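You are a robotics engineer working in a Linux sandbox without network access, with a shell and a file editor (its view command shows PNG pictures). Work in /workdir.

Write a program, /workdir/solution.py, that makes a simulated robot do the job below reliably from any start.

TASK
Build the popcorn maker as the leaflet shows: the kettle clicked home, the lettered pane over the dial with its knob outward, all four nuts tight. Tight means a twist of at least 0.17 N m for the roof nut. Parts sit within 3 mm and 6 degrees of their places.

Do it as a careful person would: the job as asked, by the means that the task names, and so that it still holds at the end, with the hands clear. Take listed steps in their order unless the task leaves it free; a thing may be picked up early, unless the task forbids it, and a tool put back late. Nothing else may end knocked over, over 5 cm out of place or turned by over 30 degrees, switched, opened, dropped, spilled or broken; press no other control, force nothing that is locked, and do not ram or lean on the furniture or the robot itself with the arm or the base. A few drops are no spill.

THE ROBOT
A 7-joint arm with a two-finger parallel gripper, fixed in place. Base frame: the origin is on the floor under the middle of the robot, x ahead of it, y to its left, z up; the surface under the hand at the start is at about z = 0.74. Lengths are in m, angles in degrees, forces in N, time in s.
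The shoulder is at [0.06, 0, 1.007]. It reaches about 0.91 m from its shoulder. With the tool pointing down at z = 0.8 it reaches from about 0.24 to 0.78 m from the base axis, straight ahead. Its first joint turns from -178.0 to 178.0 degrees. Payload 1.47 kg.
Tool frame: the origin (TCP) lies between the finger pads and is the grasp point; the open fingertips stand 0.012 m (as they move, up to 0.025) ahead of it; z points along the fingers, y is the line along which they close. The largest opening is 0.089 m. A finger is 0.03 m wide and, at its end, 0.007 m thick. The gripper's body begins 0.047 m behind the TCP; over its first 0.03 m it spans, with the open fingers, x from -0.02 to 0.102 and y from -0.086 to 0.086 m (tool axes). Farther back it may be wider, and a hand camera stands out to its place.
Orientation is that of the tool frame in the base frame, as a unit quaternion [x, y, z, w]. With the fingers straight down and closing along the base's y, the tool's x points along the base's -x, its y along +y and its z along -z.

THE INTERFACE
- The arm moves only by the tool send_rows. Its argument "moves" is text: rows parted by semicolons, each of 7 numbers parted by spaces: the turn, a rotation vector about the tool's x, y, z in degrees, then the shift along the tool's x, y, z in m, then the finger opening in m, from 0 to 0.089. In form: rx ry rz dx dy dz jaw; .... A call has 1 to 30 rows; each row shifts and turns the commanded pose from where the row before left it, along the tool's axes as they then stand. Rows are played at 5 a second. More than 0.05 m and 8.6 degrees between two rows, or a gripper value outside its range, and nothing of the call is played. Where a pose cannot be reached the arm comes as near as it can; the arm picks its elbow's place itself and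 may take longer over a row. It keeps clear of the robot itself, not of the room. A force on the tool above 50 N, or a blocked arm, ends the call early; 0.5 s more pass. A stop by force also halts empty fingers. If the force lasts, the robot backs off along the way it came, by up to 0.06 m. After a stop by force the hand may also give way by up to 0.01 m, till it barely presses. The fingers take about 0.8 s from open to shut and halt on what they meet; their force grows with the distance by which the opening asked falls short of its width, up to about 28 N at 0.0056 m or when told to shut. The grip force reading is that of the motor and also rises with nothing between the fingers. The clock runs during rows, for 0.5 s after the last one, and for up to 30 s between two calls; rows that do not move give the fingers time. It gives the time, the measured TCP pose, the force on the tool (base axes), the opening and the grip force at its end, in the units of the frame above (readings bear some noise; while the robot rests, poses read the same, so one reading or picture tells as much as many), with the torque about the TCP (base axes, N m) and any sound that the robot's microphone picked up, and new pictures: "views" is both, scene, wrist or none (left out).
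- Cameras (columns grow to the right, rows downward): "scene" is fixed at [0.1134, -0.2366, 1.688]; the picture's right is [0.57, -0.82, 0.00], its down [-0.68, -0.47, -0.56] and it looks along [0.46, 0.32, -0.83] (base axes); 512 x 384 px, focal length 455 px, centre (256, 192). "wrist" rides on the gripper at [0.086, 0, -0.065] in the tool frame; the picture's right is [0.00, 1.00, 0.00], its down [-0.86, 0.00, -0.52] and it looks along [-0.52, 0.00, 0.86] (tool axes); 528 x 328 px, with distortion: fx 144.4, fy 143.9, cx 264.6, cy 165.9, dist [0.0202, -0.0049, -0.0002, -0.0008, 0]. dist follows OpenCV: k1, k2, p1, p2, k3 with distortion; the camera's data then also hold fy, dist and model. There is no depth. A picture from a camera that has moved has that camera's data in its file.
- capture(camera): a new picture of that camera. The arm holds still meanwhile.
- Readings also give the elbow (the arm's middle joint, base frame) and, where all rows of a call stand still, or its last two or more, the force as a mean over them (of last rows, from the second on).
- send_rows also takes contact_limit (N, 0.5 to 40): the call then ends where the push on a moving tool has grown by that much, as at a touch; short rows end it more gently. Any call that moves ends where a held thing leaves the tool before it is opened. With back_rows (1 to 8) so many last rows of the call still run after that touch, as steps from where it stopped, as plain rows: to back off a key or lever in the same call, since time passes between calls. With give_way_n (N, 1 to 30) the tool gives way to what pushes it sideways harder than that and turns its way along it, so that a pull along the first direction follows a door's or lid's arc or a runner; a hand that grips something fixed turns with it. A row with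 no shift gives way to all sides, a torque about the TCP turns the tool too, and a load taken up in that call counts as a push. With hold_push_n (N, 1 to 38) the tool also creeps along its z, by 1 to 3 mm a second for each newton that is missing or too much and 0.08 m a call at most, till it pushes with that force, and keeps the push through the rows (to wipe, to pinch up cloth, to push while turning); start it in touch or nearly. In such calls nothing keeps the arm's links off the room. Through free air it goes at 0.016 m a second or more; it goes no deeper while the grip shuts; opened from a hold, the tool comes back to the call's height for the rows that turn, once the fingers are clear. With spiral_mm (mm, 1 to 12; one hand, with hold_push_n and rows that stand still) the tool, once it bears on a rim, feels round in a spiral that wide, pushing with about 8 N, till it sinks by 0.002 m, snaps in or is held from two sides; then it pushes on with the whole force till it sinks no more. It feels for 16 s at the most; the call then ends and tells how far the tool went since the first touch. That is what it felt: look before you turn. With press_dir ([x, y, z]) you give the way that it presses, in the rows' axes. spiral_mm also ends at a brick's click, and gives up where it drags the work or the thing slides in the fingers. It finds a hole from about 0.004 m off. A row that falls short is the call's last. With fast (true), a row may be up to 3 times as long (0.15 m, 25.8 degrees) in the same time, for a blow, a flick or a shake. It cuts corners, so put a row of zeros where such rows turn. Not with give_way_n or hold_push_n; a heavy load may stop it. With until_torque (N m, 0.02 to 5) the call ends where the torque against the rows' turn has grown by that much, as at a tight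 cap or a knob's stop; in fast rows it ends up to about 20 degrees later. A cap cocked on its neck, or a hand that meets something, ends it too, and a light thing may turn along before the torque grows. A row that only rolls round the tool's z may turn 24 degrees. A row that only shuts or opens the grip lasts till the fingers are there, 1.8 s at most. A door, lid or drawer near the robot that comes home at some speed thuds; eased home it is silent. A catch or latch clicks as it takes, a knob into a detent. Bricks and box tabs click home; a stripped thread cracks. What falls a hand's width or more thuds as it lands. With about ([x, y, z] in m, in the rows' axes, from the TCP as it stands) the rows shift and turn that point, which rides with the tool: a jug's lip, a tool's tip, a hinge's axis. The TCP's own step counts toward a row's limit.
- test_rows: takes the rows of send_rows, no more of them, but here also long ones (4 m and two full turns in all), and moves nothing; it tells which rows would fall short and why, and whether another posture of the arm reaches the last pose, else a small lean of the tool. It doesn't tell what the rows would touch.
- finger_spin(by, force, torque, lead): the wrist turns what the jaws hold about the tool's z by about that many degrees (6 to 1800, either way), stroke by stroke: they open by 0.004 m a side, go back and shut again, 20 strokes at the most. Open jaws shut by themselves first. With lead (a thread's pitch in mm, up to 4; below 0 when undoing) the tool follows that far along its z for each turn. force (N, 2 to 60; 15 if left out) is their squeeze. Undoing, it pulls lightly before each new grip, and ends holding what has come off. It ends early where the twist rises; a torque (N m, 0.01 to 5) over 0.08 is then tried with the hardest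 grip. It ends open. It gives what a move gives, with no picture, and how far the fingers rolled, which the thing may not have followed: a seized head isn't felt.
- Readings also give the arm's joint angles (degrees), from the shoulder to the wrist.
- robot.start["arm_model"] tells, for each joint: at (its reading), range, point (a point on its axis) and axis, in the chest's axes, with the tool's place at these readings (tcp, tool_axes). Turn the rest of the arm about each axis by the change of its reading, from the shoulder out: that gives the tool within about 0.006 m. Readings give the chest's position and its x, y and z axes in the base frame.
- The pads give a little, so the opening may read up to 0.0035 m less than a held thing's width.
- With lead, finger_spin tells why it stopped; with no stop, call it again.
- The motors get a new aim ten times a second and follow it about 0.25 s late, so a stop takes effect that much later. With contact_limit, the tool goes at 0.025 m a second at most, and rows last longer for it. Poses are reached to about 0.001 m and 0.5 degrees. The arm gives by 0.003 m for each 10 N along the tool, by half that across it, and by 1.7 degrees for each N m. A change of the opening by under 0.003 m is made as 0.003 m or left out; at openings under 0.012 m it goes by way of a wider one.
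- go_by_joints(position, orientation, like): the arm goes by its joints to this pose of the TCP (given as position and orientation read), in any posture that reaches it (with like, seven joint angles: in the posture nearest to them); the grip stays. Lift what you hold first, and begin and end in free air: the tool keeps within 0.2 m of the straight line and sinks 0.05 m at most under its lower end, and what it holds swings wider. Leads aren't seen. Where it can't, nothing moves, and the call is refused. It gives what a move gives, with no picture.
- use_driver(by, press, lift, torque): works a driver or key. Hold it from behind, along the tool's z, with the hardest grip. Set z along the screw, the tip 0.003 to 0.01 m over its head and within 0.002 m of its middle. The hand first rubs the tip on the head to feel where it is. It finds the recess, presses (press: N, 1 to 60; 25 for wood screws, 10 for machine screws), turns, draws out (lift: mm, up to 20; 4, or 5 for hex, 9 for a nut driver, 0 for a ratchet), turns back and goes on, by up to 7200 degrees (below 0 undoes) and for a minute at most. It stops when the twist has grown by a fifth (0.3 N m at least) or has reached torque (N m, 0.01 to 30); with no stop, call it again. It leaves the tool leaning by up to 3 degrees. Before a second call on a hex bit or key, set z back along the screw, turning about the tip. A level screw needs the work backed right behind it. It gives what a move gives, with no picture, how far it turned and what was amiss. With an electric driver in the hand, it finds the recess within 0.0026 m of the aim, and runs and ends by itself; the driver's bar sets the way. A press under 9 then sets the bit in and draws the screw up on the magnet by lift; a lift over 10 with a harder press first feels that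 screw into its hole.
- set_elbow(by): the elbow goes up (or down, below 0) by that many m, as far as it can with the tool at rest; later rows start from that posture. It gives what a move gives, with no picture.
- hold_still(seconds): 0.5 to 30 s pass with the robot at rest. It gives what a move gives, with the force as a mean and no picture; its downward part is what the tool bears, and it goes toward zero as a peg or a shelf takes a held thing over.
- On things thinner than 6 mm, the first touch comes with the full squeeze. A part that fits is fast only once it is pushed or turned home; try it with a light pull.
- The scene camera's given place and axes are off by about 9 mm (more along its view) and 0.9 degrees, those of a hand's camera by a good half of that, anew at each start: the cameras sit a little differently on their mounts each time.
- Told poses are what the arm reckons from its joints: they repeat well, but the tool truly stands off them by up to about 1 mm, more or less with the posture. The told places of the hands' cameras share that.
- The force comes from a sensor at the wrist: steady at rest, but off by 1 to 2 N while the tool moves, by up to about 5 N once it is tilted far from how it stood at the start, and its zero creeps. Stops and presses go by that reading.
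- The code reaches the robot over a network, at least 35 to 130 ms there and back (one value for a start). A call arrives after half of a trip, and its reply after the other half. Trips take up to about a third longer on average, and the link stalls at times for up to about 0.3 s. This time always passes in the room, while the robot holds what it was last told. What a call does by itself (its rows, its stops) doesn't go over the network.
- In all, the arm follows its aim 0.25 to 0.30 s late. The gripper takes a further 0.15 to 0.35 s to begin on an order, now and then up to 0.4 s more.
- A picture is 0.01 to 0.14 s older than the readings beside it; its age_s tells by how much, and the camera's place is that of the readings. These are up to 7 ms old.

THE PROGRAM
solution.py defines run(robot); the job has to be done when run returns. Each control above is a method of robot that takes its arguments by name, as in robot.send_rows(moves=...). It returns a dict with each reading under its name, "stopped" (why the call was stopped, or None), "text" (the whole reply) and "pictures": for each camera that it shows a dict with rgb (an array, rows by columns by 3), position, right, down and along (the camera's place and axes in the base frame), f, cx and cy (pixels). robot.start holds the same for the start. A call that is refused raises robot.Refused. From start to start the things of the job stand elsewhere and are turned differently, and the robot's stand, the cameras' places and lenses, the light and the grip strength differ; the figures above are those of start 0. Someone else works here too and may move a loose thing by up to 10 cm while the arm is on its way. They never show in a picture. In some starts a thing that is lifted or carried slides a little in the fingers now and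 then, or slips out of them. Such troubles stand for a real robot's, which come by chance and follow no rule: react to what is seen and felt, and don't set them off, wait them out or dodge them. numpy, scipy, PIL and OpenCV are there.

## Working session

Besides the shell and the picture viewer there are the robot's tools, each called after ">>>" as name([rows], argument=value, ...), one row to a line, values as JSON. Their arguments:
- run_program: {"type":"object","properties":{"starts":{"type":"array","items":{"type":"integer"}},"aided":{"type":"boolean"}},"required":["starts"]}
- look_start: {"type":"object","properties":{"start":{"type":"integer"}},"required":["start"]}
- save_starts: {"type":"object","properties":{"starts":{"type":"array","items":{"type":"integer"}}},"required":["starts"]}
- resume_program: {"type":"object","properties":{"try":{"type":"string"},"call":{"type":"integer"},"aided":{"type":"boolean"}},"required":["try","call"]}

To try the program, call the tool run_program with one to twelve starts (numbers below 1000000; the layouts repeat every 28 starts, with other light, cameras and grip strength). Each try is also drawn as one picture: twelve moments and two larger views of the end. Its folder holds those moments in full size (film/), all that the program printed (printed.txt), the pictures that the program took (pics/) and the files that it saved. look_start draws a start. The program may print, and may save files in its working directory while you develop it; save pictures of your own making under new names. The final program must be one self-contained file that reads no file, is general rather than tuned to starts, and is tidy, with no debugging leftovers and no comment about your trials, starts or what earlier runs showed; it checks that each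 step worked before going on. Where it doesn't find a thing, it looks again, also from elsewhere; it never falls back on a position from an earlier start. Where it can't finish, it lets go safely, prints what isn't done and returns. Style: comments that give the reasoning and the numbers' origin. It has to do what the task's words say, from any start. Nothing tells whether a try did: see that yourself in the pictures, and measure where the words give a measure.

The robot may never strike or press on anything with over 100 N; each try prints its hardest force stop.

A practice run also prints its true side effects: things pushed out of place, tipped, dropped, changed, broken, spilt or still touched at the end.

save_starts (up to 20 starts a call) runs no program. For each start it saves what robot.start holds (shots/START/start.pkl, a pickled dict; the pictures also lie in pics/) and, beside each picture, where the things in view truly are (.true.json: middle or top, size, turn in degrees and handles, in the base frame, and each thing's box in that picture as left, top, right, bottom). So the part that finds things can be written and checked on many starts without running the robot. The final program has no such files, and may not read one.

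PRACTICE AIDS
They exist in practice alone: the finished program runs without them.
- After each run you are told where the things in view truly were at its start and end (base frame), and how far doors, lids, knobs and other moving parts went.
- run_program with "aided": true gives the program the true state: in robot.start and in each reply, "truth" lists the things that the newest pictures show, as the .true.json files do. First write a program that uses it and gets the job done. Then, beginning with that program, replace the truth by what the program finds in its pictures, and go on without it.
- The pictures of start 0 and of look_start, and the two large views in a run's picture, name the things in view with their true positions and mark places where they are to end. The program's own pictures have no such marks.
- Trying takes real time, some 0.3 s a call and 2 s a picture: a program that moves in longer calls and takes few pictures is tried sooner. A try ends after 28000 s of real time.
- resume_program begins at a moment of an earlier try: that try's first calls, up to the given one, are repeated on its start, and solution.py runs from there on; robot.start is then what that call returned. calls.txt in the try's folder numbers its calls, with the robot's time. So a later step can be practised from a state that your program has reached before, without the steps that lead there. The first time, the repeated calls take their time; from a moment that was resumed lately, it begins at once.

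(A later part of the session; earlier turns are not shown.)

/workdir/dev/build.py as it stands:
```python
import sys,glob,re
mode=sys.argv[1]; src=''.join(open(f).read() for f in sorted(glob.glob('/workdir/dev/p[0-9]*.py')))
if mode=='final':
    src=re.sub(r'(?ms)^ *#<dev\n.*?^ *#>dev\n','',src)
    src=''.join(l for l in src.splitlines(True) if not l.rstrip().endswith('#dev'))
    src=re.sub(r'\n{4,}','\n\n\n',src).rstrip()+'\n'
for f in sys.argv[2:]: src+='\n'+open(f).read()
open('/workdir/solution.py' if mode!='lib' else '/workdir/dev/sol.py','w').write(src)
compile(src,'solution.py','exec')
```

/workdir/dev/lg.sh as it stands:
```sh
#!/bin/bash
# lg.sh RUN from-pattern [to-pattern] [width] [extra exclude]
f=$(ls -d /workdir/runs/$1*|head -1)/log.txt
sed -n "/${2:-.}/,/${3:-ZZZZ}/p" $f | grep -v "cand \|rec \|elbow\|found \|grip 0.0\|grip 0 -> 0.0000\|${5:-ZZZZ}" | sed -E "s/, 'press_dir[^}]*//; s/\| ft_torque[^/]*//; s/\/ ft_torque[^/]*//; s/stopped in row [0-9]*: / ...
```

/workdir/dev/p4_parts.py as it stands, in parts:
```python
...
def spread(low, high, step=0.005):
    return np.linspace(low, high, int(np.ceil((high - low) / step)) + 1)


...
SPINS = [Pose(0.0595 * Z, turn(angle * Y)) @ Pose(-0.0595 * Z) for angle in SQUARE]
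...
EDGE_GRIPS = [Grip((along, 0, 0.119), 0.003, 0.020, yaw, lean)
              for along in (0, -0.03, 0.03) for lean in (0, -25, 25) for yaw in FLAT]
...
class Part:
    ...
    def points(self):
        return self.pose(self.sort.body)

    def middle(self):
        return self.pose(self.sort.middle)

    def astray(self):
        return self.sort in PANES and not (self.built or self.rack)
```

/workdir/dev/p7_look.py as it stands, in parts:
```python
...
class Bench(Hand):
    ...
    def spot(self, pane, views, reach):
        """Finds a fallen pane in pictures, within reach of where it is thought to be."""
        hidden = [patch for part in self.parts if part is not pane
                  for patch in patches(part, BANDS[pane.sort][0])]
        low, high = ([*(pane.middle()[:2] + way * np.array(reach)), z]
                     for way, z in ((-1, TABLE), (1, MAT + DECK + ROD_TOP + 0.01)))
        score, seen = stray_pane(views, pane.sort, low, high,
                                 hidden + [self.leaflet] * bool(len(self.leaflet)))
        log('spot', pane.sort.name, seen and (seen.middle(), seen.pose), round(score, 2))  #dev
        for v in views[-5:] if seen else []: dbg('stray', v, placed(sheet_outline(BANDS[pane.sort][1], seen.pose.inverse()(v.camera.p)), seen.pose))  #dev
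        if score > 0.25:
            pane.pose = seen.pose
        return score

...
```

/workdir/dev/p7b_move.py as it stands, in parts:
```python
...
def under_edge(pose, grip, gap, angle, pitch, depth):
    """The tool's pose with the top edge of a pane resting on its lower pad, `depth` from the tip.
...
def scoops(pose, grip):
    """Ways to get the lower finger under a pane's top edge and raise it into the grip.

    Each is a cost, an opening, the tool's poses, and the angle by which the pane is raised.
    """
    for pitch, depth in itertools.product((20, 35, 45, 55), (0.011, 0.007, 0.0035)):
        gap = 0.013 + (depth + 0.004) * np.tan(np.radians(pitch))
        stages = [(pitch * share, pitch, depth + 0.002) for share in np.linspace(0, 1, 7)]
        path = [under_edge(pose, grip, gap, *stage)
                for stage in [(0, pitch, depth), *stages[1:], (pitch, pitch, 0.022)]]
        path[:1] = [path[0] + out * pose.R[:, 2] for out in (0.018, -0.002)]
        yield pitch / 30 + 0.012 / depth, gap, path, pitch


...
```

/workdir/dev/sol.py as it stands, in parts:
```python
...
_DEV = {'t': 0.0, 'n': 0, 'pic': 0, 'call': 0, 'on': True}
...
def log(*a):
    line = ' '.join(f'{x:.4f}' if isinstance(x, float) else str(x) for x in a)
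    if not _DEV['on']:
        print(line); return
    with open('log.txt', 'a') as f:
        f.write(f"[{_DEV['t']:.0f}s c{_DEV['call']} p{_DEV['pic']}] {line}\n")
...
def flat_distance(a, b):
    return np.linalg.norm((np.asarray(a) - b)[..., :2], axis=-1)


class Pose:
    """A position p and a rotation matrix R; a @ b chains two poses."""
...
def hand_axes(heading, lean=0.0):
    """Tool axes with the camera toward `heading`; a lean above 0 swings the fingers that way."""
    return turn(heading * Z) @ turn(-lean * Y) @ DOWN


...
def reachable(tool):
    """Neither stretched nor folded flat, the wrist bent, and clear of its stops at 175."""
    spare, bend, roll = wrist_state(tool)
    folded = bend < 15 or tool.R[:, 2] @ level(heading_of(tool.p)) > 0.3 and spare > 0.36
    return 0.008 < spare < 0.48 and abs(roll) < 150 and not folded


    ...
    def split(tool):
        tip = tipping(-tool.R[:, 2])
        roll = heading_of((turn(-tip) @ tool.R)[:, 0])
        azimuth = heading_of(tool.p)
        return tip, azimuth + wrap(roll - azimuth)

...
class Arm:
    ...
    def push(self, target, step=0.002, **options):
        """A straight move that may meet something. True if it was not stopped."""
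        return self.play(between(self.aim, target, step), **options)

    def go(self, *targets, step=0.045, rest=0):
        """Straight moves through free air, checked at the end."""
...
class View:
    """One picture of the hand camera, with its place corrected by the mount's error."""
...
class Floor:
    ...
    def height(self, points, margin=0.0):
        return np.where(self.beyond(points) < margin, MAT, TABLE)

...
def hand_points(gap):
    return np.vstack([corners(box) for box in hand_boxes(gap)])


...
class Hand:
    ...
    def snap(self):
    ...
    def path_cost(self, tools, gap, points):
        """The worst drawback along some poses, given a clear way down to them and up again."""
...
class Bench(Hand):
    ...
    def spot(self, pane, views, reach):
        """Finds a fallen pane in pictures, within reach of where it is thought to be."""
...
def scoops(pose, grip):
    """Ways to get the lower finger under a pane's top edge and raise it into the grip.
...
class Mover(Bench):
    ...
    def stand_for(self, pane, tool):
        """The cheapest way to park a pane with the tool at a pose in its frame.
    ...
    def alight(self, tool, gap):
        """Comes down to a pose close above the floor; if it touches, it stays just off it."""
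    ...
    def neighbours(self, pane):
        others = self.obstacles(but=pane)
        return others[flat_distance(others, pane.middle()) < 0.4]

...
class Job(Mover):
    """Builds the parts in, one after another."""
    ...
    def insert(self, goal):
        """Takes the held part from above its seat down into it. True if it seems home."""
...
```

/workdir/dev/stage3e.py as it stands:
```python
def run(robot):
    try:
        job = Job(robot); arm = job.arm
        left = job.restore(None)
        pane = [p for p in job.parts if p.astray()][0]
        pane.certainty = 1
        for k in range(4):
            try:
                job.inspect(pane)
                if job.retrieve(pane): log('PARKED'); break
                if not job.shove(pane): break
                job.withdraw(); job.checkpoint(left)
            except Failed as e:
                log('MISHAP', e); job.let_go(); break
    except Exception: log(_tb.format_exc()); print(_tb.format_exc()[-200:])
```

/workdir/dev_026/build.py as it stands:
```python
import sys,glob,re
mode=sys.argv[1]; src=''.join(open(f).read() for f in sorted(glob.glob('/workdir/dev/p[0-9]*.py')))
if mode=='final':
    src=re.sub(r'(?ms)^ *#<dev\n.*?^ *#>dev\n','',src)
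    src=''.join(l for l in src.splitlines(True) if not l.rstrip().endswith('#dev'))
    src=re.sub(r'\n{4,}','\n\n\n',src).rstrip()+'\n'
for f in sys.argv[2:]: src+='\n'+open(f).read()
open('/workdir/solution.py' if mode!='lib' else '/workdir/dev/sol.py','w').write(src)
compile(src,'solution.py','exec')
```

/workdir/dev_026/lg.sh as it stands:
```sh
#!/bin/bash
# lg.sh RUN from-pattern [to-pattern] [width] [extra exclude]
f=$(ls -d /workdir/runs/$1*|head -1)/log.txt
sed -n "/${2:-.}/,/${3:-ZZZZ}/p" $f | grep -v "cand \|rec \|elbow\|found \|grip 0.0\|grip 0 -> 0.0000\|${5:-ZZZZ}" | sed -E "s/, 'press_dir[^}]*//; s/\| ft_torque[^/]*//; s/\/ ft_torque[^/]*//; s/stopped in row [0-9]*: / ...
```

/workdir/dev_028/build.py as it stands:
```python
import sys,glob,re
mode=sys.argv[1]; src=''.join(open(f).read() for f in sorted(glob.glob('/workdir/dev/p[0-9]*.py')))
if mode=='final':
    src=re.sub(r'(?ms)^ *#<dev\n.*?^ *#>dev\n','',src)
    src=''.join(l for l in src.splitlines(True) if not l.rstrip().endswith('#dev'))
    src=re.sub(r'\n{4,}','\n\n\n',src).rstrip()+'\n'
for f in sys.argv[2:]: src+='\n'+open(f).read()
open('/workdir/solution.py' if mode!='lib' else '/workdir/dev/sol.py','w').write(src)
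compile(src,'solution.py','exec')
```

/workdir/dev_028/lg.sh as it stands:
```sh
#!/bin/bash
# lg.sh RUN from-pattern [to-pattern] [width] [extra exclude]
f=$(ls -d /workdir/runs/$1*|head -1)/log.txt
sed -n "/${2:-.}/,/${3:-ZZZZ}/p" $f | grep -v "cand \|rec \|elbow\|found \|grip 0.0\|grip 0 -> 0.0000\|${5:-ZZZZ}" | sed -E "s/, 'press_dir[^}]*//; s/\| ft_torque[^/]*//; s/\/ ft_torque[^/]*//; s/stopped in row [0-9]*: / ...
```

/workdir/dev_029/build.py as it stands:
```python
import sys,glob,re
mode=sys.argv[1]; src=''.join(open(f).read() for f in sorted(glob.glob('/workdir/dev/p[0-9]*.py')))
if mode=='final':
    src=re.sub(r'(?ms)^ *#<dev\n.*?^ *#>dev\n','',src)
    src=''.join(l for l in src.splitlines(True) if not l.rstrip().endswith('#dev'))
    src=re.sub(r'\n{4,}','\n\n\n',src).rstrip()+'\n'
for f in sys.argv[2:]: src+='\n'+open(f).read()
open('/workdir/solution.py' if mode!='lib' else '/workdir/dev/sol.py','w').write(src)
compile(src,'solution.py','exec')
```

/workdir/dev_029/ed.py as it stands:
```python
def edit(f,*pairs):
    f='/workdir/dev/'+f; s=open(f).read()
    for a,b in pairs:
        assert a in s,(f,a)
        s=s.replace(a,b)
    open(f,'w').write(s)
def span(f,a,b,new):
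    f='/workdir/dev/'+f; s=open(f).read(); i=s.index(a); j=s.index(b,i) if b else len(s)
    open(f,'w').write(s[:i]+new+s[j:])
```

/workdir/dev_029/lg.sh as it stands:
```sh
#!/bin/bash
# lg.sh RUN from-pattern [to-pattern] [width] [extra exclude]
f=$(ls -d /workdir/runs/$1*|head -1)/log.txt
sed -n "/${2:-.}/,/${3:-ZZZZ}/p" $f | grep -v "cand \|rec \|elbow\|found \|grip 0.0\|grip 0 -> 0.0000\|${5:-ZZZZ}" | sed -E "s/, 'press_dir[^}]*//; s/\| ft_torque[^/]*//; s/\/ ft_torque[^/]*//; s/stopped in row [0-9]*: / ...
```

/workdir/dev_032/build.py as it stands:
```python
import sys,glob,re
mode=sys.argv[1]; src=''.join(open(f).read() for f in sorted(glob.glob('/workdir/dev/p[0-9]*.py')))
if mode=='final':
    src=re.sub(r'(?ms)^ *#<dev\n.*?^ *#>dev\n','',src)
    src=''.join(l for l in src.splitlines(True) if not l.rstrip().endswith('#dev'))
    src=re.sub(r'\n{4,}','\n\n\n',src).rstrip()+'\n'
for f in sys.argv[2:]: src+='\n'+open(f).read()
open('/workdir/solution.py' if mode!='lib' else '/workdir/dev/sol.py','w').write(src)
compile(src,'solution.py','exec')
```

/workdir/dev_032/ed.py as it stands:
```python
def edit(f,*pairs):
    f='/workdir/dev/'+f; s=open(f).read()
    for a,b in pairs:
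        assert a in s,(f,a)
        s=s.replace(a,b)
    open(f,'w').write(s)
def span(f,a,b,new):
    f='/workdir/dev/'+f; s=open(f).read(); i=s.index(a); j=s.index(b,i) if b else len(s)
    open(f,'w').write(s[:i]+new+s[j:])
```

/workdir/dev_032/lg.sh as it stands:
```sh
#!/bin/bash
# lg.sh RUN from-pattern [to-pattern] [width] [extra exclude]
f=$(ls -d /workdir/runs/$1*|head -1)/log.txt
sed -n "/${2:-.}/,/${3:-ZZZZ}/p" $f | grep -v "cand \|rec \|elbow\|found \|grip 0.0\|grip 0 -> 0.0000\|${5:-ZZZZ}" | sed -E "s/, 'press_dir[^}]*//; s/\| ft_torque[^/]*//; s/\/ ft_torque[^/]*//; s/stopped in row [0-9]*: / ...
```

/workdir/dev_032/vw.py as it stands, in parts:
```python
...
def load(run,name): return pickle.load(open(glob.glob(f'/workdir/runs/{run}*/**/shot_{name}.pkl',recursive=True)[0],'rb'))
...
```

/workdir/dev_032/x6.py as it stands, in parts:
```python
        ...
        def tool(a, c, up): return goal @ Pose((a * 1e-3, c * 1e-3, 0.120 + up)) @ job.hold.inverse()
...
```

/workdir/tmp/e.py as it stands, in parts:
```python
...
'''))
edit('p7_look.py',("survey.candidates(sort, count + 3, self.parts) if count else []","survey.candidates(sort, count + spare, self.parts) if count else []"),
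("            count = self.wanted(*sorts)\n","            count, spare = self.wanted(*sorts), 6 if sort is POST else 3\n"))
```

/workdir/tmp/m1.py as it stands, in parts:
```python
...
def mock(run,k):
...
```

View /workdir/runs/043_start225/film.png

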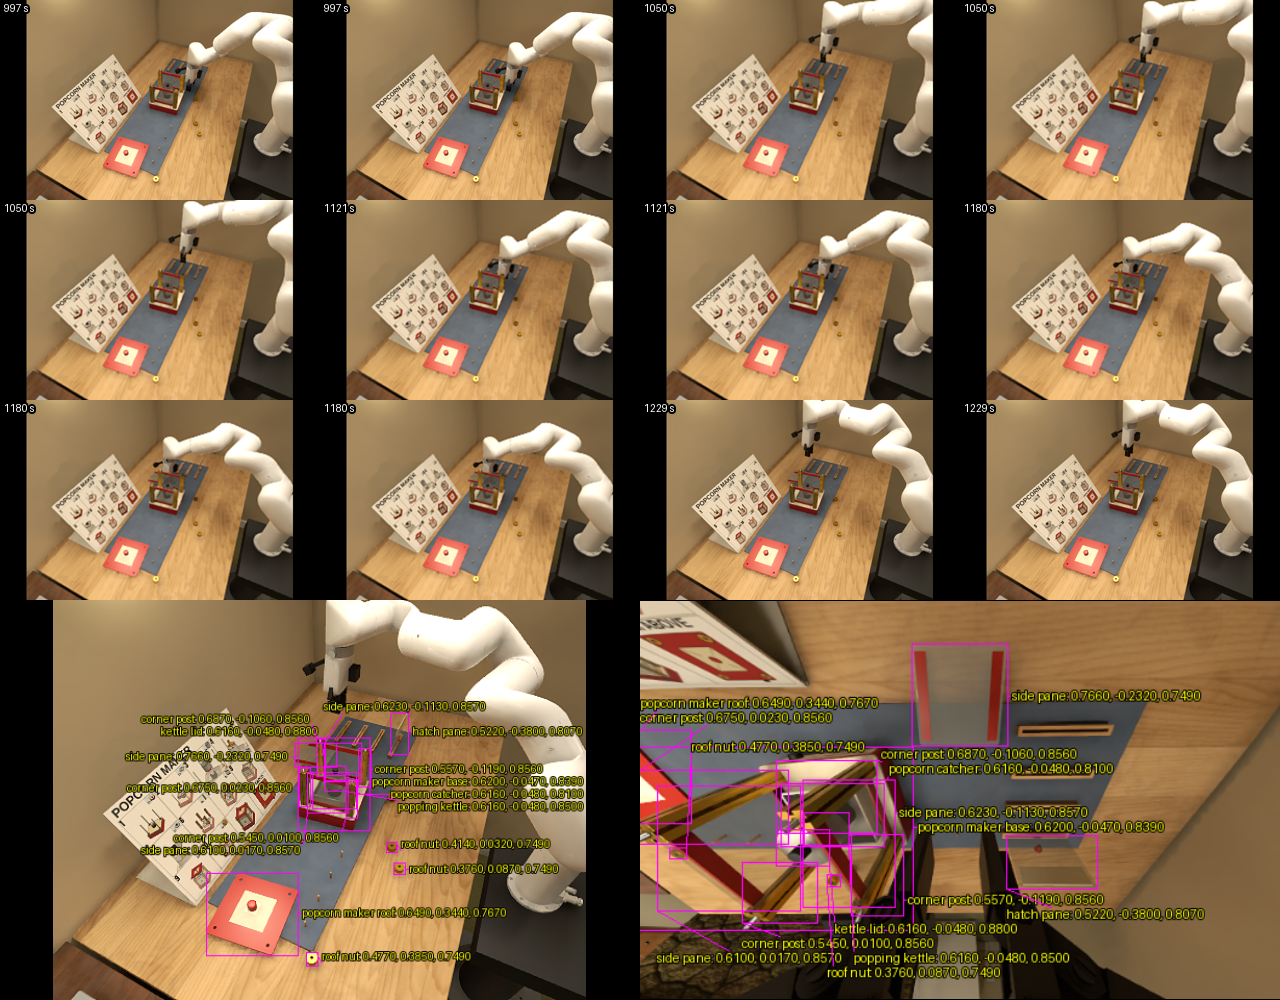

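>>> resume_program(try="043_start225", call=616, aided=true)

```text
start 225: the program ran to its end; ended at 1297 s after 28 calls; force stops 0; side effects: none; picture: runs/044_start225/film.png
truly, at the start (base frame, m): popcorn maker base middle [0.66, -0.052, 0.839], turned 95.0 degrees; popcorn catcher middle [0.678, 0.11, 0.76], turned -90.0 degrees; kernel stirrer middle [0.487, -0.239, 0.764], turned 149.0 degrees; kettle lid middle [0.607, -0.269, 0.759], turned -61.0 degrees; corner post middle [0.523, 0.325, 0.81], turned -90.0 degrees; corner post middle [0.523, 0.255, 0.81], turned -90.0 degrees; corner post middle [0.523, 0.185, 0.81], turned -90.0 degrees; corner post middle [0.523, 0.115, 0.81], turned -90.0 degrees; side pane middle [0.726, -0.38, 0.807], turned -90.0 degrees; side pane middle [0.661, -0.38, 0.807], turned -90.0 degrees; side pane middle [0.596, -0.38, 0.807], turned -90.0 degrees; hatch pane middle [0.525, -0.38, 0.807], turned -90.0 degrees; popcorn maker roof middle [0.649, 0.344, 0.767], turned 97.0 degrees; popping kettle middle [0.73, -0.269, 0.772], turned 31.0 degrees; roof nut middle [0.477, 0.385, 0.749], turned -71.0 degrees; roof nut middle [0.414, 0.032, 0.749], turned -113.0 degrees
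truly, at the end (base frame, m): popcorn maker base middle [0.62, -0.047, 0.839], turned 96.0 degrees; popcorn catcher middle [0.616, -0.048, 0.81], turned -85.0 degrees; kettle lid middle [0.616, -0.048, 0.88], turned -11.0 degrees; corner post middle [0.545, 0.01, 0.856], turned -84.0 degrees; corner post middle [0.557, -0.119, 0.856], turned -84.0 degrees; corner post middle [0.675, 0.023, 0.856], turned -85.0 degrees; corner post middle [0.687, -0.106, 0.856], turned -84.0 degrees; side pane middle [0.61, 0.017, 0.857], turned 6.0 degrees; side pane middle [0.769, -0.232, 0.749], turned 0.0 degrees; side pane middle [0.623, -0.113, 0.857], turned 6.0 degrees; hatch pane middle [0.522, -0.38, 0.807], turned -90.0 degrees; popcorn maker roof middle [0.649, 0.344, 0.767], turned 97.0 degrees; popping kettle middle [0.616, -0.048, 0.85], turned 81.0 degrees; roof nut middle [0.477, 0.385, 0.749], turned -71.0 degrees; roof nut middle [0.414, 0.032, 0.749], turned -113.0 degrees; roof nut middle [0.376, 0.087, 0.749], turned 174.0 degrees
```

```bash
cd /workdir; bash dev/lg.sh 044 . ZZZ 230 "stray\|settle" | head -60
```

```text
[1229s c0] sag .0600
[1251s c627] spot side pane (array([ .7661, -.2321, .7479]), <.7655 -.2916 .7478 yaw 179.5 tilt 89.8>) .7600
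[1251s c627] retrieve inf None
[1251s c627] shove -1.4 (0.07, <.6836 -.2313 .7673 yaw -0.5 tilt 180.0>, <.6961 -.232 .7673 yaw -0.1 tilt 180.0>, array([ .7706, -.2321, .7495]))
[1270s c629] rows 14 cl2 off [ 0.1 -0.1 0.5] <.6837 -.2314 .7668 yaw -0.6 tilt 179.9> F [-0.3 -1.6 0.1] | CONTACT
[1270s c630] alight -.5000
[1276s c633] === done 10 side pane
[1297s c644] spot side pane (array([ .769 , -.2319, .7476]), <.7693 -.1724 .7475 yaw 179.7 tilt 89.9>) .7600
[1297s c644] retrieve inf None
[1297s c644] shove inf None
```

```bash
cd /workdir && cat > dev/stage3f.py <<'EOF'
def tell(job, tag):
    _DEV['tag'] = tag; v = job.snap()
    t = min((t for t in v.truth if t['name'] == 'side pane'), key=lambda t: flat_distance(np.array(t['centre']), job.arm.tool.p))
    log('TELL', tag, t['centre'], t.get('tilt'), t.get('yaw'), job.arm.tool, job.arm.force)
def run(robot):
    try:
        job = Job(robot); arm = job.arm
        left = job.restore(None); log(job.floor.pose)
        t = Pose((.6861, -.232, .7673), hand_axes(0))
        job.alight(t, 0.07)
        for k in range(8):
            arm.push(arm.aim + (0.012 if k == 0 else 0.009) * X, step=0.002, contact_limit=6)
            arm.go(arm.aim + -0.005 * X, rest=3); tell(job, 'pushed')
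    except Exception: log(_tb.format_exc()); print(_tb.format_exc()[-200:])
EOF
python3 dev/build.py dev dev/stage3f.py
```

```text
(no output)
```

>>> resume_program(try="043_start225", call=616, aided=true)

```text
start 225: the program ran to its end; ended at 1262 s after 27 calls; force stops 0; side effects: popper board is still touched; picture: runs/045_start225/film.png
truly, at the start (base frame, m): popcorn maker base middle [0.66, -0.052, 0.839], turned 95.0 degrees; popcorn catcher middle [0.678, 0.11, 0.76], turned -90.0 degrees; kernel stirrer middle [0.487, -0.239, 0.764], turned 149.0 degrees; kettle lid middle [0.607, -0.269, 0.759], turned -61.0 degrees; corner post middle [0.523, 0.325, 0.81], turned -90.0 degrees; corner post middle [0.523, 0.255, 0.81], turned -90.0 degrees; corner post middle [0.523, 0.185, 0.81], turned -90.0 degrees; corner post middle [0.523, 0.115, 0.81], turned -90.0 degrees; side pane middle [0.726, -0.38, 0.807], turned -90.0 degrees; side pane middle [0.661, -0.38, 0.807], turned -90.0 degrees; side pane middle [0.596, -0.38, 0.807], turned -90.0 degrees; hatch pane middle [0.525, -0.38, 0.807], turned -90.0 degrees; popcorn maker roof middle [0.649, 0.344, 0.767], turned 97.0 degrees; popping kettle middle [0.73, -0.269, 0.772], turned 31.0 degrees; roof nut middle [0.477, 0.385, 0.749], turned -71.0 degrees; roof nut middle [0.414, 0.032, 0.749], turned -113.0 degrees
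truly, at the end (base frame, m): popcorn maker base middle [0.62, -0.047, 0.839], turned 96.0 degrees; popcorn catcher middle [0.616, -0.048, 0.81], turned -85.0 degrees; kettle lid middle [0.616, -0.048, 0.88], turned -11.0 degrees; corner post middle [0.545, 0.01, 0.856], turned -84.0 degrees; corner post middle [0.557, -0.119, 0.856], turned -84.0 degrees; corner post middle [0.675, 0.023, 0.856], turned -85.0 degrees; corner post middle [0.687, -0.106, 0.856], turned -84.0 degrees; side pane middle [0.61, 0.017, 0.857], turned 6.0 degrees; side pane middle [0.799, -0.231, 0.746], turned 0.0 degrees; side pane middle [0.623, -0.113, 0.857], turned 6.0 degrees; hatch pane middle [0.522, -0.38, 0.807], turned -90.0 degrees; popcorn maker roof middle [0.649, 0.344, 0.767], turned 97.0 degrees; popping kettle middle [0.616, -0.048, 0.85], turned 81.0 degrees; roof nut middle [0.477, 0.385, 0.749], turned -71.0 degrees; roof nut middle [0.414, 0.032, 0.749], turned -113.0 degrees; roof nut middle [0.376, 0.087, 0.749], turned 174.0 degrees
```

```bash
cd /workdir; bash dev/lg.sh 045 . ZZZ 230 "stray\|settle" | head -60
```

```text
[1229s c0] sag .0600
[1229s c616] <.6228 -.0598 .748 yaw -0.1 tilt 0.0>
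[1235s c618] rows 14 cl2 off [ 0.1 -0.2 0.5] <.6862 -.2322 .7668 yaw 0.1 tilt 179.7> F [ 0.9 -1.4 0.4] | CONTACT
[1237s c619] alight -.5000
[1240s c622] TELL pushed [.771, -.232, .749] 90 .0000 <.693 -.2327 .7667 yaw 0.0 tilt 179.8> [ 2. -1.7 1.6]
[1243s c625] TELL pushed [.775, -.231, .748] 90 .0000 <.6971 -.2326 .7669 yaw 0.0 tilt 179.9> [-0.1 -1.8 0.4]
[1246s c628] TELL pushed [.779, -.231, .748] 90 .0000 <.7009 -.2323 .7668 yaw 0.0 tilt 179.9> [ 0.3 -1.6 0. ]
[1250s c631] TELL pushed [.783, -.231, .747] 90 .0000 <.7049 -.2321 .7669 yaw 0.0 tilt 179.9> [ 0.2 -1.4 0.2]
[1253s c634] TELL pushed [.787, -.231, .747] 90 .0000 <.709 -.2325 .7671 yaw 0.0 tilt 179.9> [ 0.4 -1.6 0.2]
[1256s c637] TELL pushed [.791, -.231, .747] 90 .0000 <.7126 -.2328 .7668 yaw 0.0 tilt 179.9> [ 0.7 -1.9 -0.1]
[1259s c640] TELL pushed [.795, -.231, .747] 90 .0000 <.7167 -.2327 .7667 yaw 0.0 tilt 179.9> [ 0.1 -1.5 0.2]
[1262s c643] TELL pushed [.799, -.231, .746] 90 .0000 <.7205 -.2322 .7668 yaw 0.0 tilt 179.9> [ 0.3 -1.4 0.2]
```

```bash
cd /workdir && cat tmp/m1.py; cat dev/data.py; ls runs/044_start225 runs/044_start225/pics | head -50
```

```text
import sys; sys.path.insert(0,'/workdir/dev')
from data import *
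import sol,pickle,glob,time,types
L=[]; sol.log=lambda *a:L.append(a)
def mock(run,k):
    d=pickle.load(open(glob.glob(f'/workdir/runs/{run}/ck_{k:02d}_*')[0],'rb'))
    s=Job.__new__(Job); s.arm=None; s.held=None; s.misses=[]; s.floor=Floor.__new__(Floor); s.floor.pose=Pose(*d['floor']); s.pegs=s.floor.pose(PEGS); s.leaflet=d['leaflet'][d['leaflet'][:,0]>.7]
    s.parts=[Part(sol._SORTS[n],Pose(*p)) for n,p,_,_ in d['parts']]
    for part,(_,_,b,r) in zip(s.parts,d['parts']):
        part.built=b
        if r is not None: part.rack=s.parts[r]
    s.base=s.parts[0]
    class Done(Exception): pass
    def mk(n):
        def f(*a): raise Done(n)
        f.__name__=n; return f
    for n in('pick','scoop','alight'): setattr(s,n,mk(n))
    s.Done=Done; return s
def trial(s,name,pane,pose):
    pane.pose=pose; pane.rack=None; t0=time.time(); L.clear()
    try: r=(s.retrieve(pane) if pane.sort in PANES else s.shift(pane,s.base.pose)) or (pane.sort in PANES and s.shove(pane))
    except s.Done as e: r=str(e)
    print(name,r,f'{time.time()-t0:.1f}s',[l[1:] for l in L if l[0] in('retrieve','shove','plan')])
def centred(c,R): return Pose(c,R)@Pose(-PANE.middle)
if __name__=='__main__':
  for k in (10,11):
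    s=mock(sys.argv[1],k); B=s.base.pose.p; loose=[p for p in s.parts if p.sort in PANES and not p.built]; pane=max(loose,key=lambda p:p.pose.p[0]); rack=pane.rack
    print(s.base.pose,[ (p.sort.name[:3],p.pose.p[:2]) for p in s.parts if not p.built and p.sort in(NUT,*PANES)])
    y=B[1]-.082
    trial(s,'flat square',pane,centred((B[0]+.01,y-.075,MAT+.0015),turn(90*X)))
    trial(s,'flat 30',pane,centred((B[0]+.02,y-.086,MAT+.0015),turn(30*Z)@turn(90*X)))
    trial(s,'lean 27',pane,centred((B[0]+.03,y-.048,MAT+.028),turn(-63*X)))
    trial(s,'lean 27 side',pane,centred((B[0]+.03,y-.048,MAT+.028),turn(-63*X)@turn(90*Y)))
    trial(s,'lean 60',pane,centred((B[0],y-.025,MAT+.052),turn(-30*X)))
    trial(s,'on racks',pane,centred((rack.pose.p[0]+(-.0 if k==8 else .065),rack.pose.p[1]+.03,MAT+.0175),turn(90*Z)@turn(90*X)))
    trial(s,'parked turned',pane,rack.pose@COCKED@SPINS[1])
    trial(s,'overhang',pane,centred((s.floor.pose.p[0]-.11,y-.02-.1,MAT+.0015),turn(90*X)))
    trial(s,'table',pane,centred((s.floor.pose.p[0]-.23,y-.1,TABLE+.0015),turn(20*Z)@turn(90*X)))
    for yy in (-.15,-.17,-.19):
      for o in (.003,.007): trial(s,f'tipped {yy} {o}',pane,s.floor.pose@Pose((.14,yy,0),turn(np.degrees(np.arcsin(.008/(.0595+o)))*Y))@centred((o,0,.0015),turn(90*Z)@turn(90*X)))
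    trial(s,'035',pane,Pose((.6518,-.1886,.7506),turn(-23.2*Z)@turn(84.3*X)))
    for i in range(8):
        r=np.random.default_rng(i); a=r.uniform(0,90); h=.059*(abs(np.cos(np.radians(a)))+abs(np.sin(np.radians(a))))
        trial(s,f'rand {a:.0f}',pane,centred((r.uniform(.6,.7),r.uniform(-.315+h,y-h-.005),MAT+.0015),turn(a*Z)@turn(90*X)))
import sys,glob,json,os; sys.path.insert(0,'/workdir/dev')
from sol import *
from sol import _DEV
_DEV['on']=False
def load(d,which=None):
    d=glob.glob(f'/workdir/runs/{d}*')[0] if not d.startswith('/') else d
    fs=sorted(glob.glob(d+'/pics/*wrist.png'))[1:]; meta=[json.loads(l) for l in open(d+'/pics.txt')]
    out=[]
    for k,(f,m) in enumerate(zip(fs,meta)):
        if which is not None and k+1 not in which: continue
        p=json.load(open(f[:-4]+'.json')); p['rgb']=cv2.imread(f)[...,::-1]
        v=View(p,np.array(m['tcp']),m['gap'],np.array(m['mount'])); v.number=m['n']; v.meta=m; out.append(v)
    return out
def truth(start):
    seen=[]
    for c in ['scene','wrist']:
        for t in json.load(open(f'/workdir/shots/{start%28}/pics/000_{c}.true.json'))['things']:
            if not any(s['name']==t['name'] and s['centre']==t['centre'] for s in seen): seen.append(t)
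    return seen
def true_base(start):
    t=[t for t in truth(start) if 'base' in t['name']][0]; p=upright([*t['centre'][:2],.798],t['yaw']-90); return p+-0.004*p.R[:,0]
def fix_mount(views,base):
    m=np.zeros(6)
    for n,re in((64,(10,8,6,4,3)),(None,(2,1.5,1.2))):
        E=placed(base_outline(None)[:n],base)
        x,q=fit_edges(lambda x,f:[(v.mount_at(m+x),E) for v in views],[.01,.01,.01,1,1,1],re); m=m+x
    for v in views: v.mount_at(m)
    return m,q
def montage(n=6,f='/workdir/tmp/a.png'):
    ims=_DEV.pop('ims'); n=min(n,len(ims))
    while len(ims)%n: ims.append(np.zeros_like(ims[0]))
    cv2.imwrite(f,np.vstack([np.hstack(ims[i:i+n]) for i in range(0,len(ims),n)]))
S17=[112,114,116,117,118,119,121,123,125,128,132,138]
runs/044_start225:
calls.txt
ck_10_c633.pkl
dbg_001.jpg
dbg_002.jpg
dbg_003.jpg
dbg_004.jpg
dbg_005.jpg
dbg_006.jpg
dbg_007.jpg
dbg_008.jpg
dbg_009.jpg
dbg_010.jpg
film
film.png
log.txt
pics
pics.txt
printed.txt
solution.py

runs/044_start225/pics:
680_wrist.json
680_wrist.png
682_wrist.json
682_wrist.png
684_wrist.json
684_wrist.png
687_wrist.json
687_wrist.png
689_wrist.json
689_wrist.png
698_wrist.json
698_wrist.png
700_wrist.json
700_wrist.png
702_wrist.json
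702_wrist.png
704_wrist.json
704_wrist.png
706_wrist.json
706_wrist.png
```

```bash
cd /workdir && cat > tmp/m4.py <<'EOF'
exec(open('/workdir/tmp/m1.py').read().split("if __name__")[0])
s=mock('044_start225',10)
d='/workdir/runs/044_start225'; fs=sorted(glob.glob(d+'/pics/*wrist.png')); meta=[json.loads(l) for l in open(d+'/pics.txt')]; V=[]
for f,m in zip(fs,meta):
    p=json.load(open(f[:-4]+'.json')); p['rgb']=cv2.imread(f)[...,::-1]; v=View(p,np.array(m['tcp']),m['gap'],np.array(m['mount'])); v.number=m['n']; V.append(v)
pane=[p for p in s.parts if p.astray()][0]
for views in (V[:5],V[5:]):
    s.spot(pane,views,(.2,.2)); print(pane.middle(),pane.pose.R[2], np.degrees(np.arcsin(pane.pose.R[2,0])))
    others=s.neighbours(pane)
    for spin in SPINS:
        frame=pane.pose@spin
        if frame(0.119*Z)[0]>.73: continue
        print('edge',frame(.119*Z))
        for grip in EDGE_GRIPS:
            for cost,gap,path,pitch in scoops(frame,grip):
                hs=[(t(hand_points(gap))[:,2]-s.floor.height(t(hand_points(gap)),.002)).min() for t in path[:2]]
                c=s.path_cost(path[:2]+path[2::2],gap,others)
                if min(hs)>-.003 and grip.spot[0]==0 and abs(grip.tool.R[2,0])<.1: print(pitch,round(gap,4),np.round(np.array(hs)*1e3,1),c,[reachable(t) for t in path[::3]],path[0],round(s.stand_for(pane,spin@grip.tool)[0],1))
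EOF
python3 dev/build.py lib; python3 tmp/m4.py
```

```text
[ 0.7661 -0.2321  0.7479] [0.1285 0.9917 0.0024] 7.384183627214617
edge [ 0.7071 -0.2315  0.7556]
35 0.0183 [ 0.4 -2.2] inf [True, True, True] <0.6794 -0.2313 0.7776 yaw -90.6 tilt 132.4> 5.5
45 0.0205 [ 1.3 -1.3] inf [False, False, False] <0.6841 -0.2314 0.7797 yaw -90.6 tilt 142.4> 5.5
55 0.0237 [ 2.  -0.6] inf [False, True, True] <0.6897 -0.2314 0.7809 yaw -90.6 tilt 152.4> 5.5
35 0.0183 [ 0.4 -2.2] inf [np.False_, np.False_, np.False_] <0.6794 -0.2313 0.7776 yaw 89.4 tilt 132.4> 5.5
45 0.0205 [ 1.3 -1.3] inf [False, False, False] <0.6841 -0.2314 0.7797 yaw 89.4 tilt 142.4> 5.5
55 0.0237 [ 2.  -0.6] inf [False, True, True] <0.6897 -0.2314 0.7809 yaw 89.4 tilt 152.4> 5.5
[ 0.7688 -0.2318  0.7476] [ 0.12   -0.9928  0.0063] 6.892521870049583
edge [ 0.7098 -0.2316  0.7548]
45 0.0205 [ 0.3 -2.1] inf [np.False_, False, False] <0.6865 -0.2314 0.7787 yaw 89.9 tilt 141.9> 5.5
55 0.0237 [ 1.  -1.4] inf [False, True, True] <0.6921 -0.2314 0.7799 yaw 89.9 tilt 151.9> 5.5
45 0.0205 [ 0.3 -2.1] inf [False, False, False] <0.6865 -0.2314 0.7787 yaw -90.1 tilt 141.9> 5.5
55 0.0237 [ 1.  -1.4] inf [False, True, True] <0.6921 -0.2314 0.7799 yaw -90.1 tilt 151.9> 5.5
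```

```bash
cd /workdir && python3 - <<'EOF'
import sys; sys.path.insert(0,'dev')
from ed import *
edit('p7b_move.py',("itertools.product((20, 35, 45, 55), (0.011, 0.007, 0.0035))","itertools.product((20, 35, 45, 58), (0.011, 0.007, 0.0035, 0.002))"))
EOF
python3 dev/build.py lib; python3 tmp/m4.py; python3 dev/build.py dev dev/stage3e.py
```

```text
[ 0.7661 -0.2321  0.7479] [0.1285 0.9917 0.0024] 7.384183627214617
edge [ 0.7071 -0.2315  0.7556]
35 0.0183 [ 0.4 -2.2] inf [True, True, True] <0.6794 -0.2313 0.7776 yaw -90.6 tilt 132.4> 5.5
35 0.0172 [ 1.4 -1.2] inf [True, True, True] <0.6779 -0.2313 0.7782 yaw -90.6 tilt 132.4> 5.5
45 0.0205 [ 1.3 -1.3] inf [False, False, False] <0.6841 -0.2314 0.7797 yaw -90.6 tilt 142.4> 5.5
45 0.019 [ 2.5 -0.1] inf [False, False, False] <0.6826 -0.2314 0.7804 yaw -90.6 tilt 142.4> 5.5
58 0.025 [ 2.3 -0.3] inf [True, True, True] <0.6915 -0.2314 0.7810 yaw -90.6 tilt 155.4> 5.5
58 0.0226 [3.6 1. ] 1.6469577202027588 [True, True, True] <0.6898 -0.2314 0.7820 yaw -90.6 tilt 155.4> 5.5
35 0.0183 [ 0.4 -2.2] inf [np.False_, np.False_, np.False_] <0.6794 -0.2313 0.7776 yaw 89.4 tilt 132.4> 5.5
35 0.0172 [ 1.4 -1.2] inf [np.False_, np.False_, np.False_] <0.6779 -0.2313 0.7782 yaw 89.4 tilt 132.4> 5.5
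45 0.0205 [ 1.3 -1.3] inf [False, False, False] <0.6841 -0.2314 0.7797 yaw 89.4 tilt 142.4> 5.5
45 0.019 [ 2.5 -0.1] inf [False, False, False] <0.6826 -0.2314 0.7804 yaw 89.4 tilt 142.4> 5.5
58 0.025 [ 2.3 -0.3] inf [True, True, True] <0.6915 -0.2314 0.7810 yaw 89.4 tilt 155.4> 5.5
58 0.0226 [3.6 1. ] 3.5256389639313035 [True, True, True] <0.6898 -0.2314 0.7820 yaw 89.4 tilt 155.4> 5.5
[ 0.7688 -0.2318  0.7476] [ 0.12   -0.9928  0.0063] 6.892521870049583
edge [ 0.7098 -0.2316  0.7548]
35 0.0172 [ 0.3 -2.1] inf [np.False_, np.False_, np.False_] <0.6803 -0.2314 0.7772 yaw 89.9 tilt 131.9> 5.5
45 0.0205 [ 0.3 -2.1] inf [np.False_, False, False] <0.6865 -0.2314 0.7787 yaw 89.9 tilt 141.9> 5.5
45 0.019 [ 1.5 -0.9] inf [np.False_, False, False] <0.6850 -0.2314 0.7794 yaw 89.9 tilt 141.9> 5.5
58 0.025 [ 1.2 -1.2] inf [True, True, True] <0.6939 -0.2314 0.7801 yaw 89.9 tilt 154.9> 5.5
58 0.0226 [2.6 0.2] inf [True, True, True] <0.6922 -0.2314 0.7810 yaw 89.9 tilt 154.9> 5.5
35 0.0172 [ 0.3 -2.1] inf [True, True, True] <0.6803 -0.2314 0.7772 yaw -90.1 tilt 131.9> 5.5
45 0.0205 [ 0.3 -2.1] inf [False, False, False] <0.6865 -0.2314 0.7787 yaw -90.1 tilt 141.9> 5.5
45 0.019 [ 1.5 -0.9] inf [False, False, False] <0.6850 -0.2314 0.7794 yaw -90.1 tilt 141.9> 5.5
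58 0.025 [ 1.2 -1.2] inf [True, True, True] <0.6939 -0.2314 0.7801 yaw -90.1 tilt 154.9> 5.5
58 0.0226 [2.6 0.2] inf [True, True, True] <0.6922 -0.2314 0.7810 yaw -90.1 tilt 154.9> 5.5
```

>>> resume_program(try="043_start225", call=616, aided=true)

```text
start 225: the program ran to its end; ended at 1291 s after 26 calls; force stops 0; side effects: none; picture: runs/046_start225/film.png
truly, at the start (base frame, m): popcorn maker base middle [0.66, -0.052, 0.839], turned 95.0 degrees; popcorn catcher middle [0.678, 0.11, 0.76], turned -90.0 degrees; kernel stirrer middle [0.487, -0.239, 0.764], turned 149.0 degrees; kettle lid middle [0.607, -0.269, 0.759], turned -61.0 degrees; corner post middle [0.523, 0.325, 0.81], turned -90.0 degrees; corner post middle [0.523, 0.255, 0.81], turned -90.0 degrees; corner post middle [0.523, 0.185, 0.81], turned -90.0 degrees; corner post middle [0.523, 0.115, 0.81], turned -90.0 degrees; side pane middle [0.726, -0.38, 0.807], turned -90.0 degrees; side pane middle [0.661, -0.38, 0.807], turned -90.0 degrees; side pane middle [0.596, -0.38, 0.807], turned -90.0 degrees; hatch pane middle [0.525, -0.38, 0.807], turned -90.0 degrees; popcorn maker roof middle [0.649, 0.344, 0.767], turned 97.0 degrees; popping kettle middle [0.73, -0.269, 0.772], turned 31.0 degrees; roof nut middle [0.477, 0.385, 0.749], turned -71.0 degrees; roof nut middle [0.414, 0.032, 0.749], turned -113.0 degrees
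truly, at the end (base frame, m): popcorn maker base middle [0.62, -0.047, 0.839], turned 96.0 degrees; popcorn catcher middle [0.616, -0.048, 0.81], turned -85.0 degrees; kettle lid middle [0.616, -0.048, 0.88], turned -11.0 degrees; corner post middle [0.545, 0.01, 0.856], turned -84.0 degrees; corner post middle [0.557, -0.119, 0.856], turned -84.0 degrees; corner post middle [0.675, 0.023, 0.856], turned -85.0 degrees; corner post middle [0.687, -0.106, 0.856], turned -84.0 degrees; side pane middle [0.61, 0.017, 0.857], turned 6.0 degrees; side pane middle [0.768, -0.232, 0.749], turned 0.0 degrees; side pane middle [0.623, -0.113, 0.857], turned 6.0 degrees; hatch pane middle [0.522, -0.38, 0.807], turned -90.0 degrees; popcorn maker roof middle [0.649, 0.344, 0.767], turned 97.0 degrees; popping kettle middle [0.616, -0.048, 0.85], turned 81.0 degrees; roof nut middle [0.477, 0.385, 0.749], turned -71.0 degrees; roof nut middle [0.414, 0.032, 0.749], turned -113.0 degrees; roof nut middle [0.376, 0.087, 0.749], turned 174.0 degrees
```

```bash
cd /workdir; bash dev/lg.sh 046 . ZZZ 230 "stray\|settle" | head -60
```

```text
[1229s c0] sag .0600
[1250s c627] spot side pane (array([ .7661, -.2321, .748 ]), <.7655 -.2916 .7478 yaw 179.5 tilt 89.9>) .7600
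[1250s c627] retrieve 14.86 ('scoop', <.7023 -.2616 .7561 yaw -90.5 tilt 97.3>, array([0.03 , 0. , .119]), (np.float64(.022602007174246305),))
[1270s c629] alight -.6000
[1286s c639] MISHAP the fingers missed the side pane
```

```bash
cd /workdir && python3 - <<'EOF'
import sys; sys.path.insert(0,'dev')
from ed import *
span('p7b_move.py',"        stages = [(pitch * share","        yield pitch / 30","""        stages = [(pitch * share, pitch, depth + 0.002 * bool(share)) for share in spread(0, 1, 0.17)]
        path = [under_edge(pose, grip, gap, *stage)
                for stage in [stages[0], *stages, (pitch, pitch, 0.022)]]
        # From outside the edge to a little past it, and on, in case the pane slides away.
        outs = np.append(0.018, np.linspace(-0.002, -0.005, len(path) - 1))
        path = [tool + out * pose.R[:, 2] for tool, out in zip(path, outs)]
""")
EOF
sed -n '/^def scoops/,/^class Mover/p' dev/p7b_move.py; python3 dev/build.py dev dev/stage3e.py
```

```text
def scoops(pose, grip):
    """Ways to get the lower finger under a pane's top edge and raise it into the grip.

    Each is a cost, an opening, the tool's poses, and the angle by which the pane is raised.
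    """
    for pitch, depth in itertools.product((20, 35, 45, 58), (0.011, 0.007, 0.0035, 0.002)):
        gap = 0.013 + (depth + 0.004) * np.tan(np.radians(pitch))
        stages = [(pitch * share, pitch, depth + 0.002 * bool(share)) for share in spread(0, 1, 0.17)]
        path = [under_edge(pose, grip, gap, *stage)
                for stage in [stages[0], *stages, (pitch, pitch, 0.022)]]
        # From outside the edge to a little past it, and on, in case the pane slides away.
        outs = np.append(0.018, np.linspace(-0.002, -0.005, len(path) - 1))
        path = [tool + out * pose.R[:, 2] for tool, out in zip(path, outs)]
        yield pitch / 30 + 0.012 / depth, gap, path, pitch


class Mover(Bench):
```

>>> resume_program(try="043_start225", call=616, aided=true)

```text
start 225: the program ran to its end; ended at 1289 s after 26 calls; force stops 0; side effects: none; picture: runs/047_start225/film.png
truly, at the start (base frame, m): popcorn maker base middle [0.66, -0.052, 0.839], turned 95.0 degrees; popcorn catcher middle [0.678, 0.11, 0.76], turned -90.0 degrees; kernel stirrer middle [0.487, -0.239, 0.764], turned 149.0 degrees; kettle lid middle [0.607, -0.269, 0.759], turned -61.0 degrees; corner post middle [0.523, 0.325, 0.81], turned -90.0 degrees; corner post middle [0.523, 0.255, 0.81], turned -90.0 degrees; corner post middle [0.523, 0.185, 0.81], turned -90.0 degrees; corner post middle [0.523, 0.115, 0.81], turned -90.0 degrees; side pane middle [0.726, -0.38, 0.807], turned -90.0 degrees; side pane middle [0.661, -0.38, 0.807], turned -90.0 degrees; side pane middle [0.596, -0.38, 0.807], turned -90.0 degrees; hatch pane middle [0.525, -0.38, 0.807], turned -90.0 degrees; popcorn maker roof middle [0.649, 0.344, 0.767], turned 97.0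 degrees; popping kettle middle [0.73, -0.269, 0.772], turned 31.0 degrees; roof nut middle [0.477, 0.385, 0.749], turned -71.0 degrees; roof nut middle [0.414, 0.032, 0.749], turned -113.0 degrees
truly, at the end (base frame, m): popcorn maker base middle [0.62, -0.047, 0.839], turned 96.0 degrees; popcorn catcher middle [0.616, -0.048, 0.81], turned -85.0 degrees; kettle lid middle [0.616, -0.048, 0.88], turned -11.0 degrees; corner post middle [0.545, 0.01, 0.856], turned -84.0 degrees; corner post middle [0.557, -0.119, 0.856], turned -84.0 degrees; corner post middle [0.675, 0.023, 0.856], turned -85.0 degrees; corner post middle [0.687, -0.106, 0.856], turned -84.0 degrees; side pane middle [0.61, 0.017, 0.857], turned 6.0 degrees; side pane middle [0.77, -0.232, 0.749], turned 0.0 degrees; side pane middle [0.623, -0.113, 0.857], turned 6.0 degrees; hatch pane middle [0.522, -0.38, 0.807], turned -90.0 degrees; popcorn maker roof middle [0.649, 0.344, 0.767], turned 97.0 degrees; popping kettle middle [0.616, -0.048, 0.85], turned 81.0 degrees; roof nut middle [0.477, 0.385, 0.749], turned -71.0 degrees; roof nut middle [0.414, 0.032, 0.749], turned -113.0 degrees; roof nut middle [0.376, 0.087, 0.749], turned 174.0 degrees
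```

```bash
cd /workdir; bash dev/lg.sh 047 . ZZZ 230 "stray\|settle" | head -60
```

```text
[1229s c0] sag .0600
[1250s c627] spot side pane (array([ .7662, -.2321, .748 ]), <.7656 -.2916 .7479 yaw 179.4 tilt 89.9>) .7700
[1250s c627] retrieve 14.87 ('scoop', <.7024 -.2615 .7561 yaw -90.6 tilt 97.3>, array([0.03 , 0. , .119]), (np.float64(.022602007174246305),))
[1268s c629] alight -.9000
[1284s c639] MISHAP the fingers missed the side pane
```

```bash
cd /workdir && ls runs/047_start225/pics runs/047_start225/film; python3 - <<'EOF'
import cv2,glob,numpy as np
fs=sorted(glob.glob('/workdir/runs/047_start225/pics/*wrist.png'))
im=cv2.imread(fs[-1]); cv2.imwrite('/workdir/tmp/m.png',cv2.resize(im,None,fx=2,fy=2,interpolation=cv2.INTER_CUBIC))
EOF
```

```text
runs/047_start225/film:
00_1227s.png
01_1227s.png
02_1227s.png
03_1227s.png
04_1227s.png
05_1227s.png
06_1289s.png
07_1289s.png
08_1289s.png
09_1289s.png
10_1289s.png
11_1289s.png

runs/047_start225/pics:
681_wrist.json
681_wrist.png
683_wrist.json
683_wrist.png
685_wrist.json
685_wrist.png
687_wrist.json
687_wrist.png
689_wrist.json
689_wrist.png
700_wrist.json
700_wrist.png
```

View /workdir/tmp/m.png

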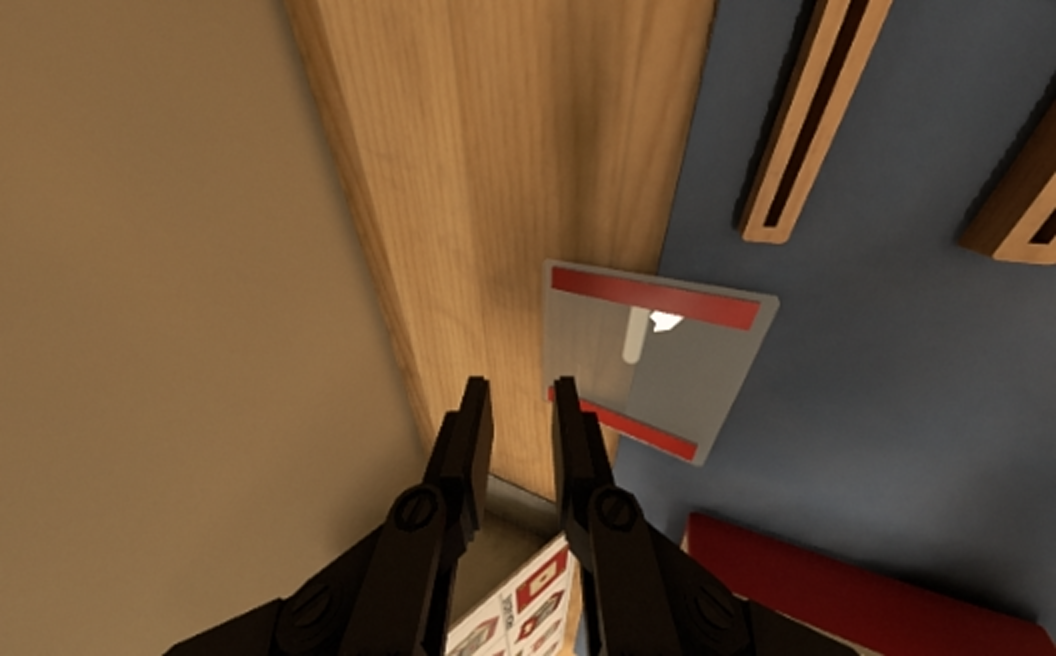

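```bash
cd /workdir && python3 - <<'EOF'
import sys; sys.path.insert(0,'dev')
from ed import *
edit('p7b_move.py',("itertools.product((20, 35, 45, 58), (0.011, 0.007, 0.0035, 0.002))","itertools.product((20, 35, 45), (0.011, 0.007, 0.0035, 0.001))"))
edit('p7_look.py',("""            pane.pose = seen.pose
        return score""","""            points = seen.points()  # half its thickness keeps these off the floor
            pane.pose = seen.pose + max(0, *(self.floor.height(points) + 0.0015 - points[:, 2])) * Z
        return score"""))
EOF
python3 dev/build.py lib; python3 tmp/m4.py; python3 dev/build.py dev dev/stage3e.py
```

```text
[ 0.7661 -0.2321  0.7492] [0.1285 0.9917 0.0024] 7.384183627214617
edge [ 0.7071 -0.2315  0.7568]
35 0.0183 [ 1.7 -0.9] inf [True, True, True] <0.6794 -0.2313 0.7789 yaw -90.6 tilt 132.4> 5.5
35 0.0165 [3.4 0.8] inf [True, True, True] <0.6769 -0.2313 0.7799 yaw -90.6 tilt 132.4> 5.5
45 0.024 [-0.2 -2.7] inf [False, False, False] <0.6876 -0.2314 0.7792 yaw -90.6 tilt 142.4> 5.5
45 0.0205 [2.6 0. ] inf [False, False, False] <0.6841 -0.2314 0.7810 yaw -90.6 tilt 142.4> 5.5
45 0.018 [4.6 2. ] inf [False, False, False] <0.6816 -0.2313 0.7822 yaw -90.6 tilt 142.4> 5.5
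35 0.0183 [ 1.7 -0.9] inf [np.False_, np.False_, np.False_] <0.6794 -0.2313 0.7789 yaw 89.4 tilt 132.4> 5.5
35 0.0165 [3.4 0.8] inf [np.False_, np.False_, np.False_] <0.6769 -0.2313 0.7799 yaw 89.4 tilt 132.4> 5.5
45 0.024 [-0.2 -2.7] inf [False, False, False] <0.6876 -0.2314 0.7792 yaw 89.4 tilt 142.4> 5.5
45 0.0205 [2.6 0. ] inf [False, False, False] <0.6841 -0.2314 0.7810 yaw 89.4 tilt 142.4> 5.5
45 0.018 [4.6 2. ] inf [False, False, False] <0.6816 -0.2313 0.7822 yaw 89.4 tilt 142.4> 5.5
[ 0.7688 -0.2318  0.7489] [ 0.12   -0.9928  0.0063] 6.892521870049583
edge [ 0.7098 -0.2316  0.756 ]
35 0.0183 [ 0.6 -1.8] inf [np.False_, np.False_, np.False_] <0.6818 -0.2314 0.7779 yaw 89.9 tilt 131.9> 5.5
35 0.0165 [ 2.3 -0.1] inf [np.False_, np.False_, np.False_] <0.6794 -0.2314 0.7789 yaw 89.9 tilt 131.9> 5.5
45 0.0205 [ 1.5 -0.9] inf [np.False_, False, False] <0.6865 -0.2314 0.7799 yaw 89.9 tilt 141.9> 5.5
45 0.018 [3.5 1.1] inf [np.False_, False, False] <0.6840 -0.2314 0.7811 yaw 89.9 tilt 141.9> 5.5
35 0.0183 [ 0.6 -1.8] inf [True, True, True] <0.6818 -0.2314 0.7779 yaw -90.1 tilt 131.9> 5.5
35 0.0165 [ 2.3 -0.1] inf [True, True, True] <0.6794 -0.2314 0.7789 yaw -90.1 tilt 131.9> 5.5
45 0.0205 [ 1.5 -0.9] inf [False, False, False] <0.6865 -0.2314 0.7799 yaw -90.1 tilt 141.9> 5.5
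45 0.018 [3.5 1.1] inf [False, False, False] <0.6840 -0.2314 0.7811 yaw -90.1 tilt 141.9> 5.5
```

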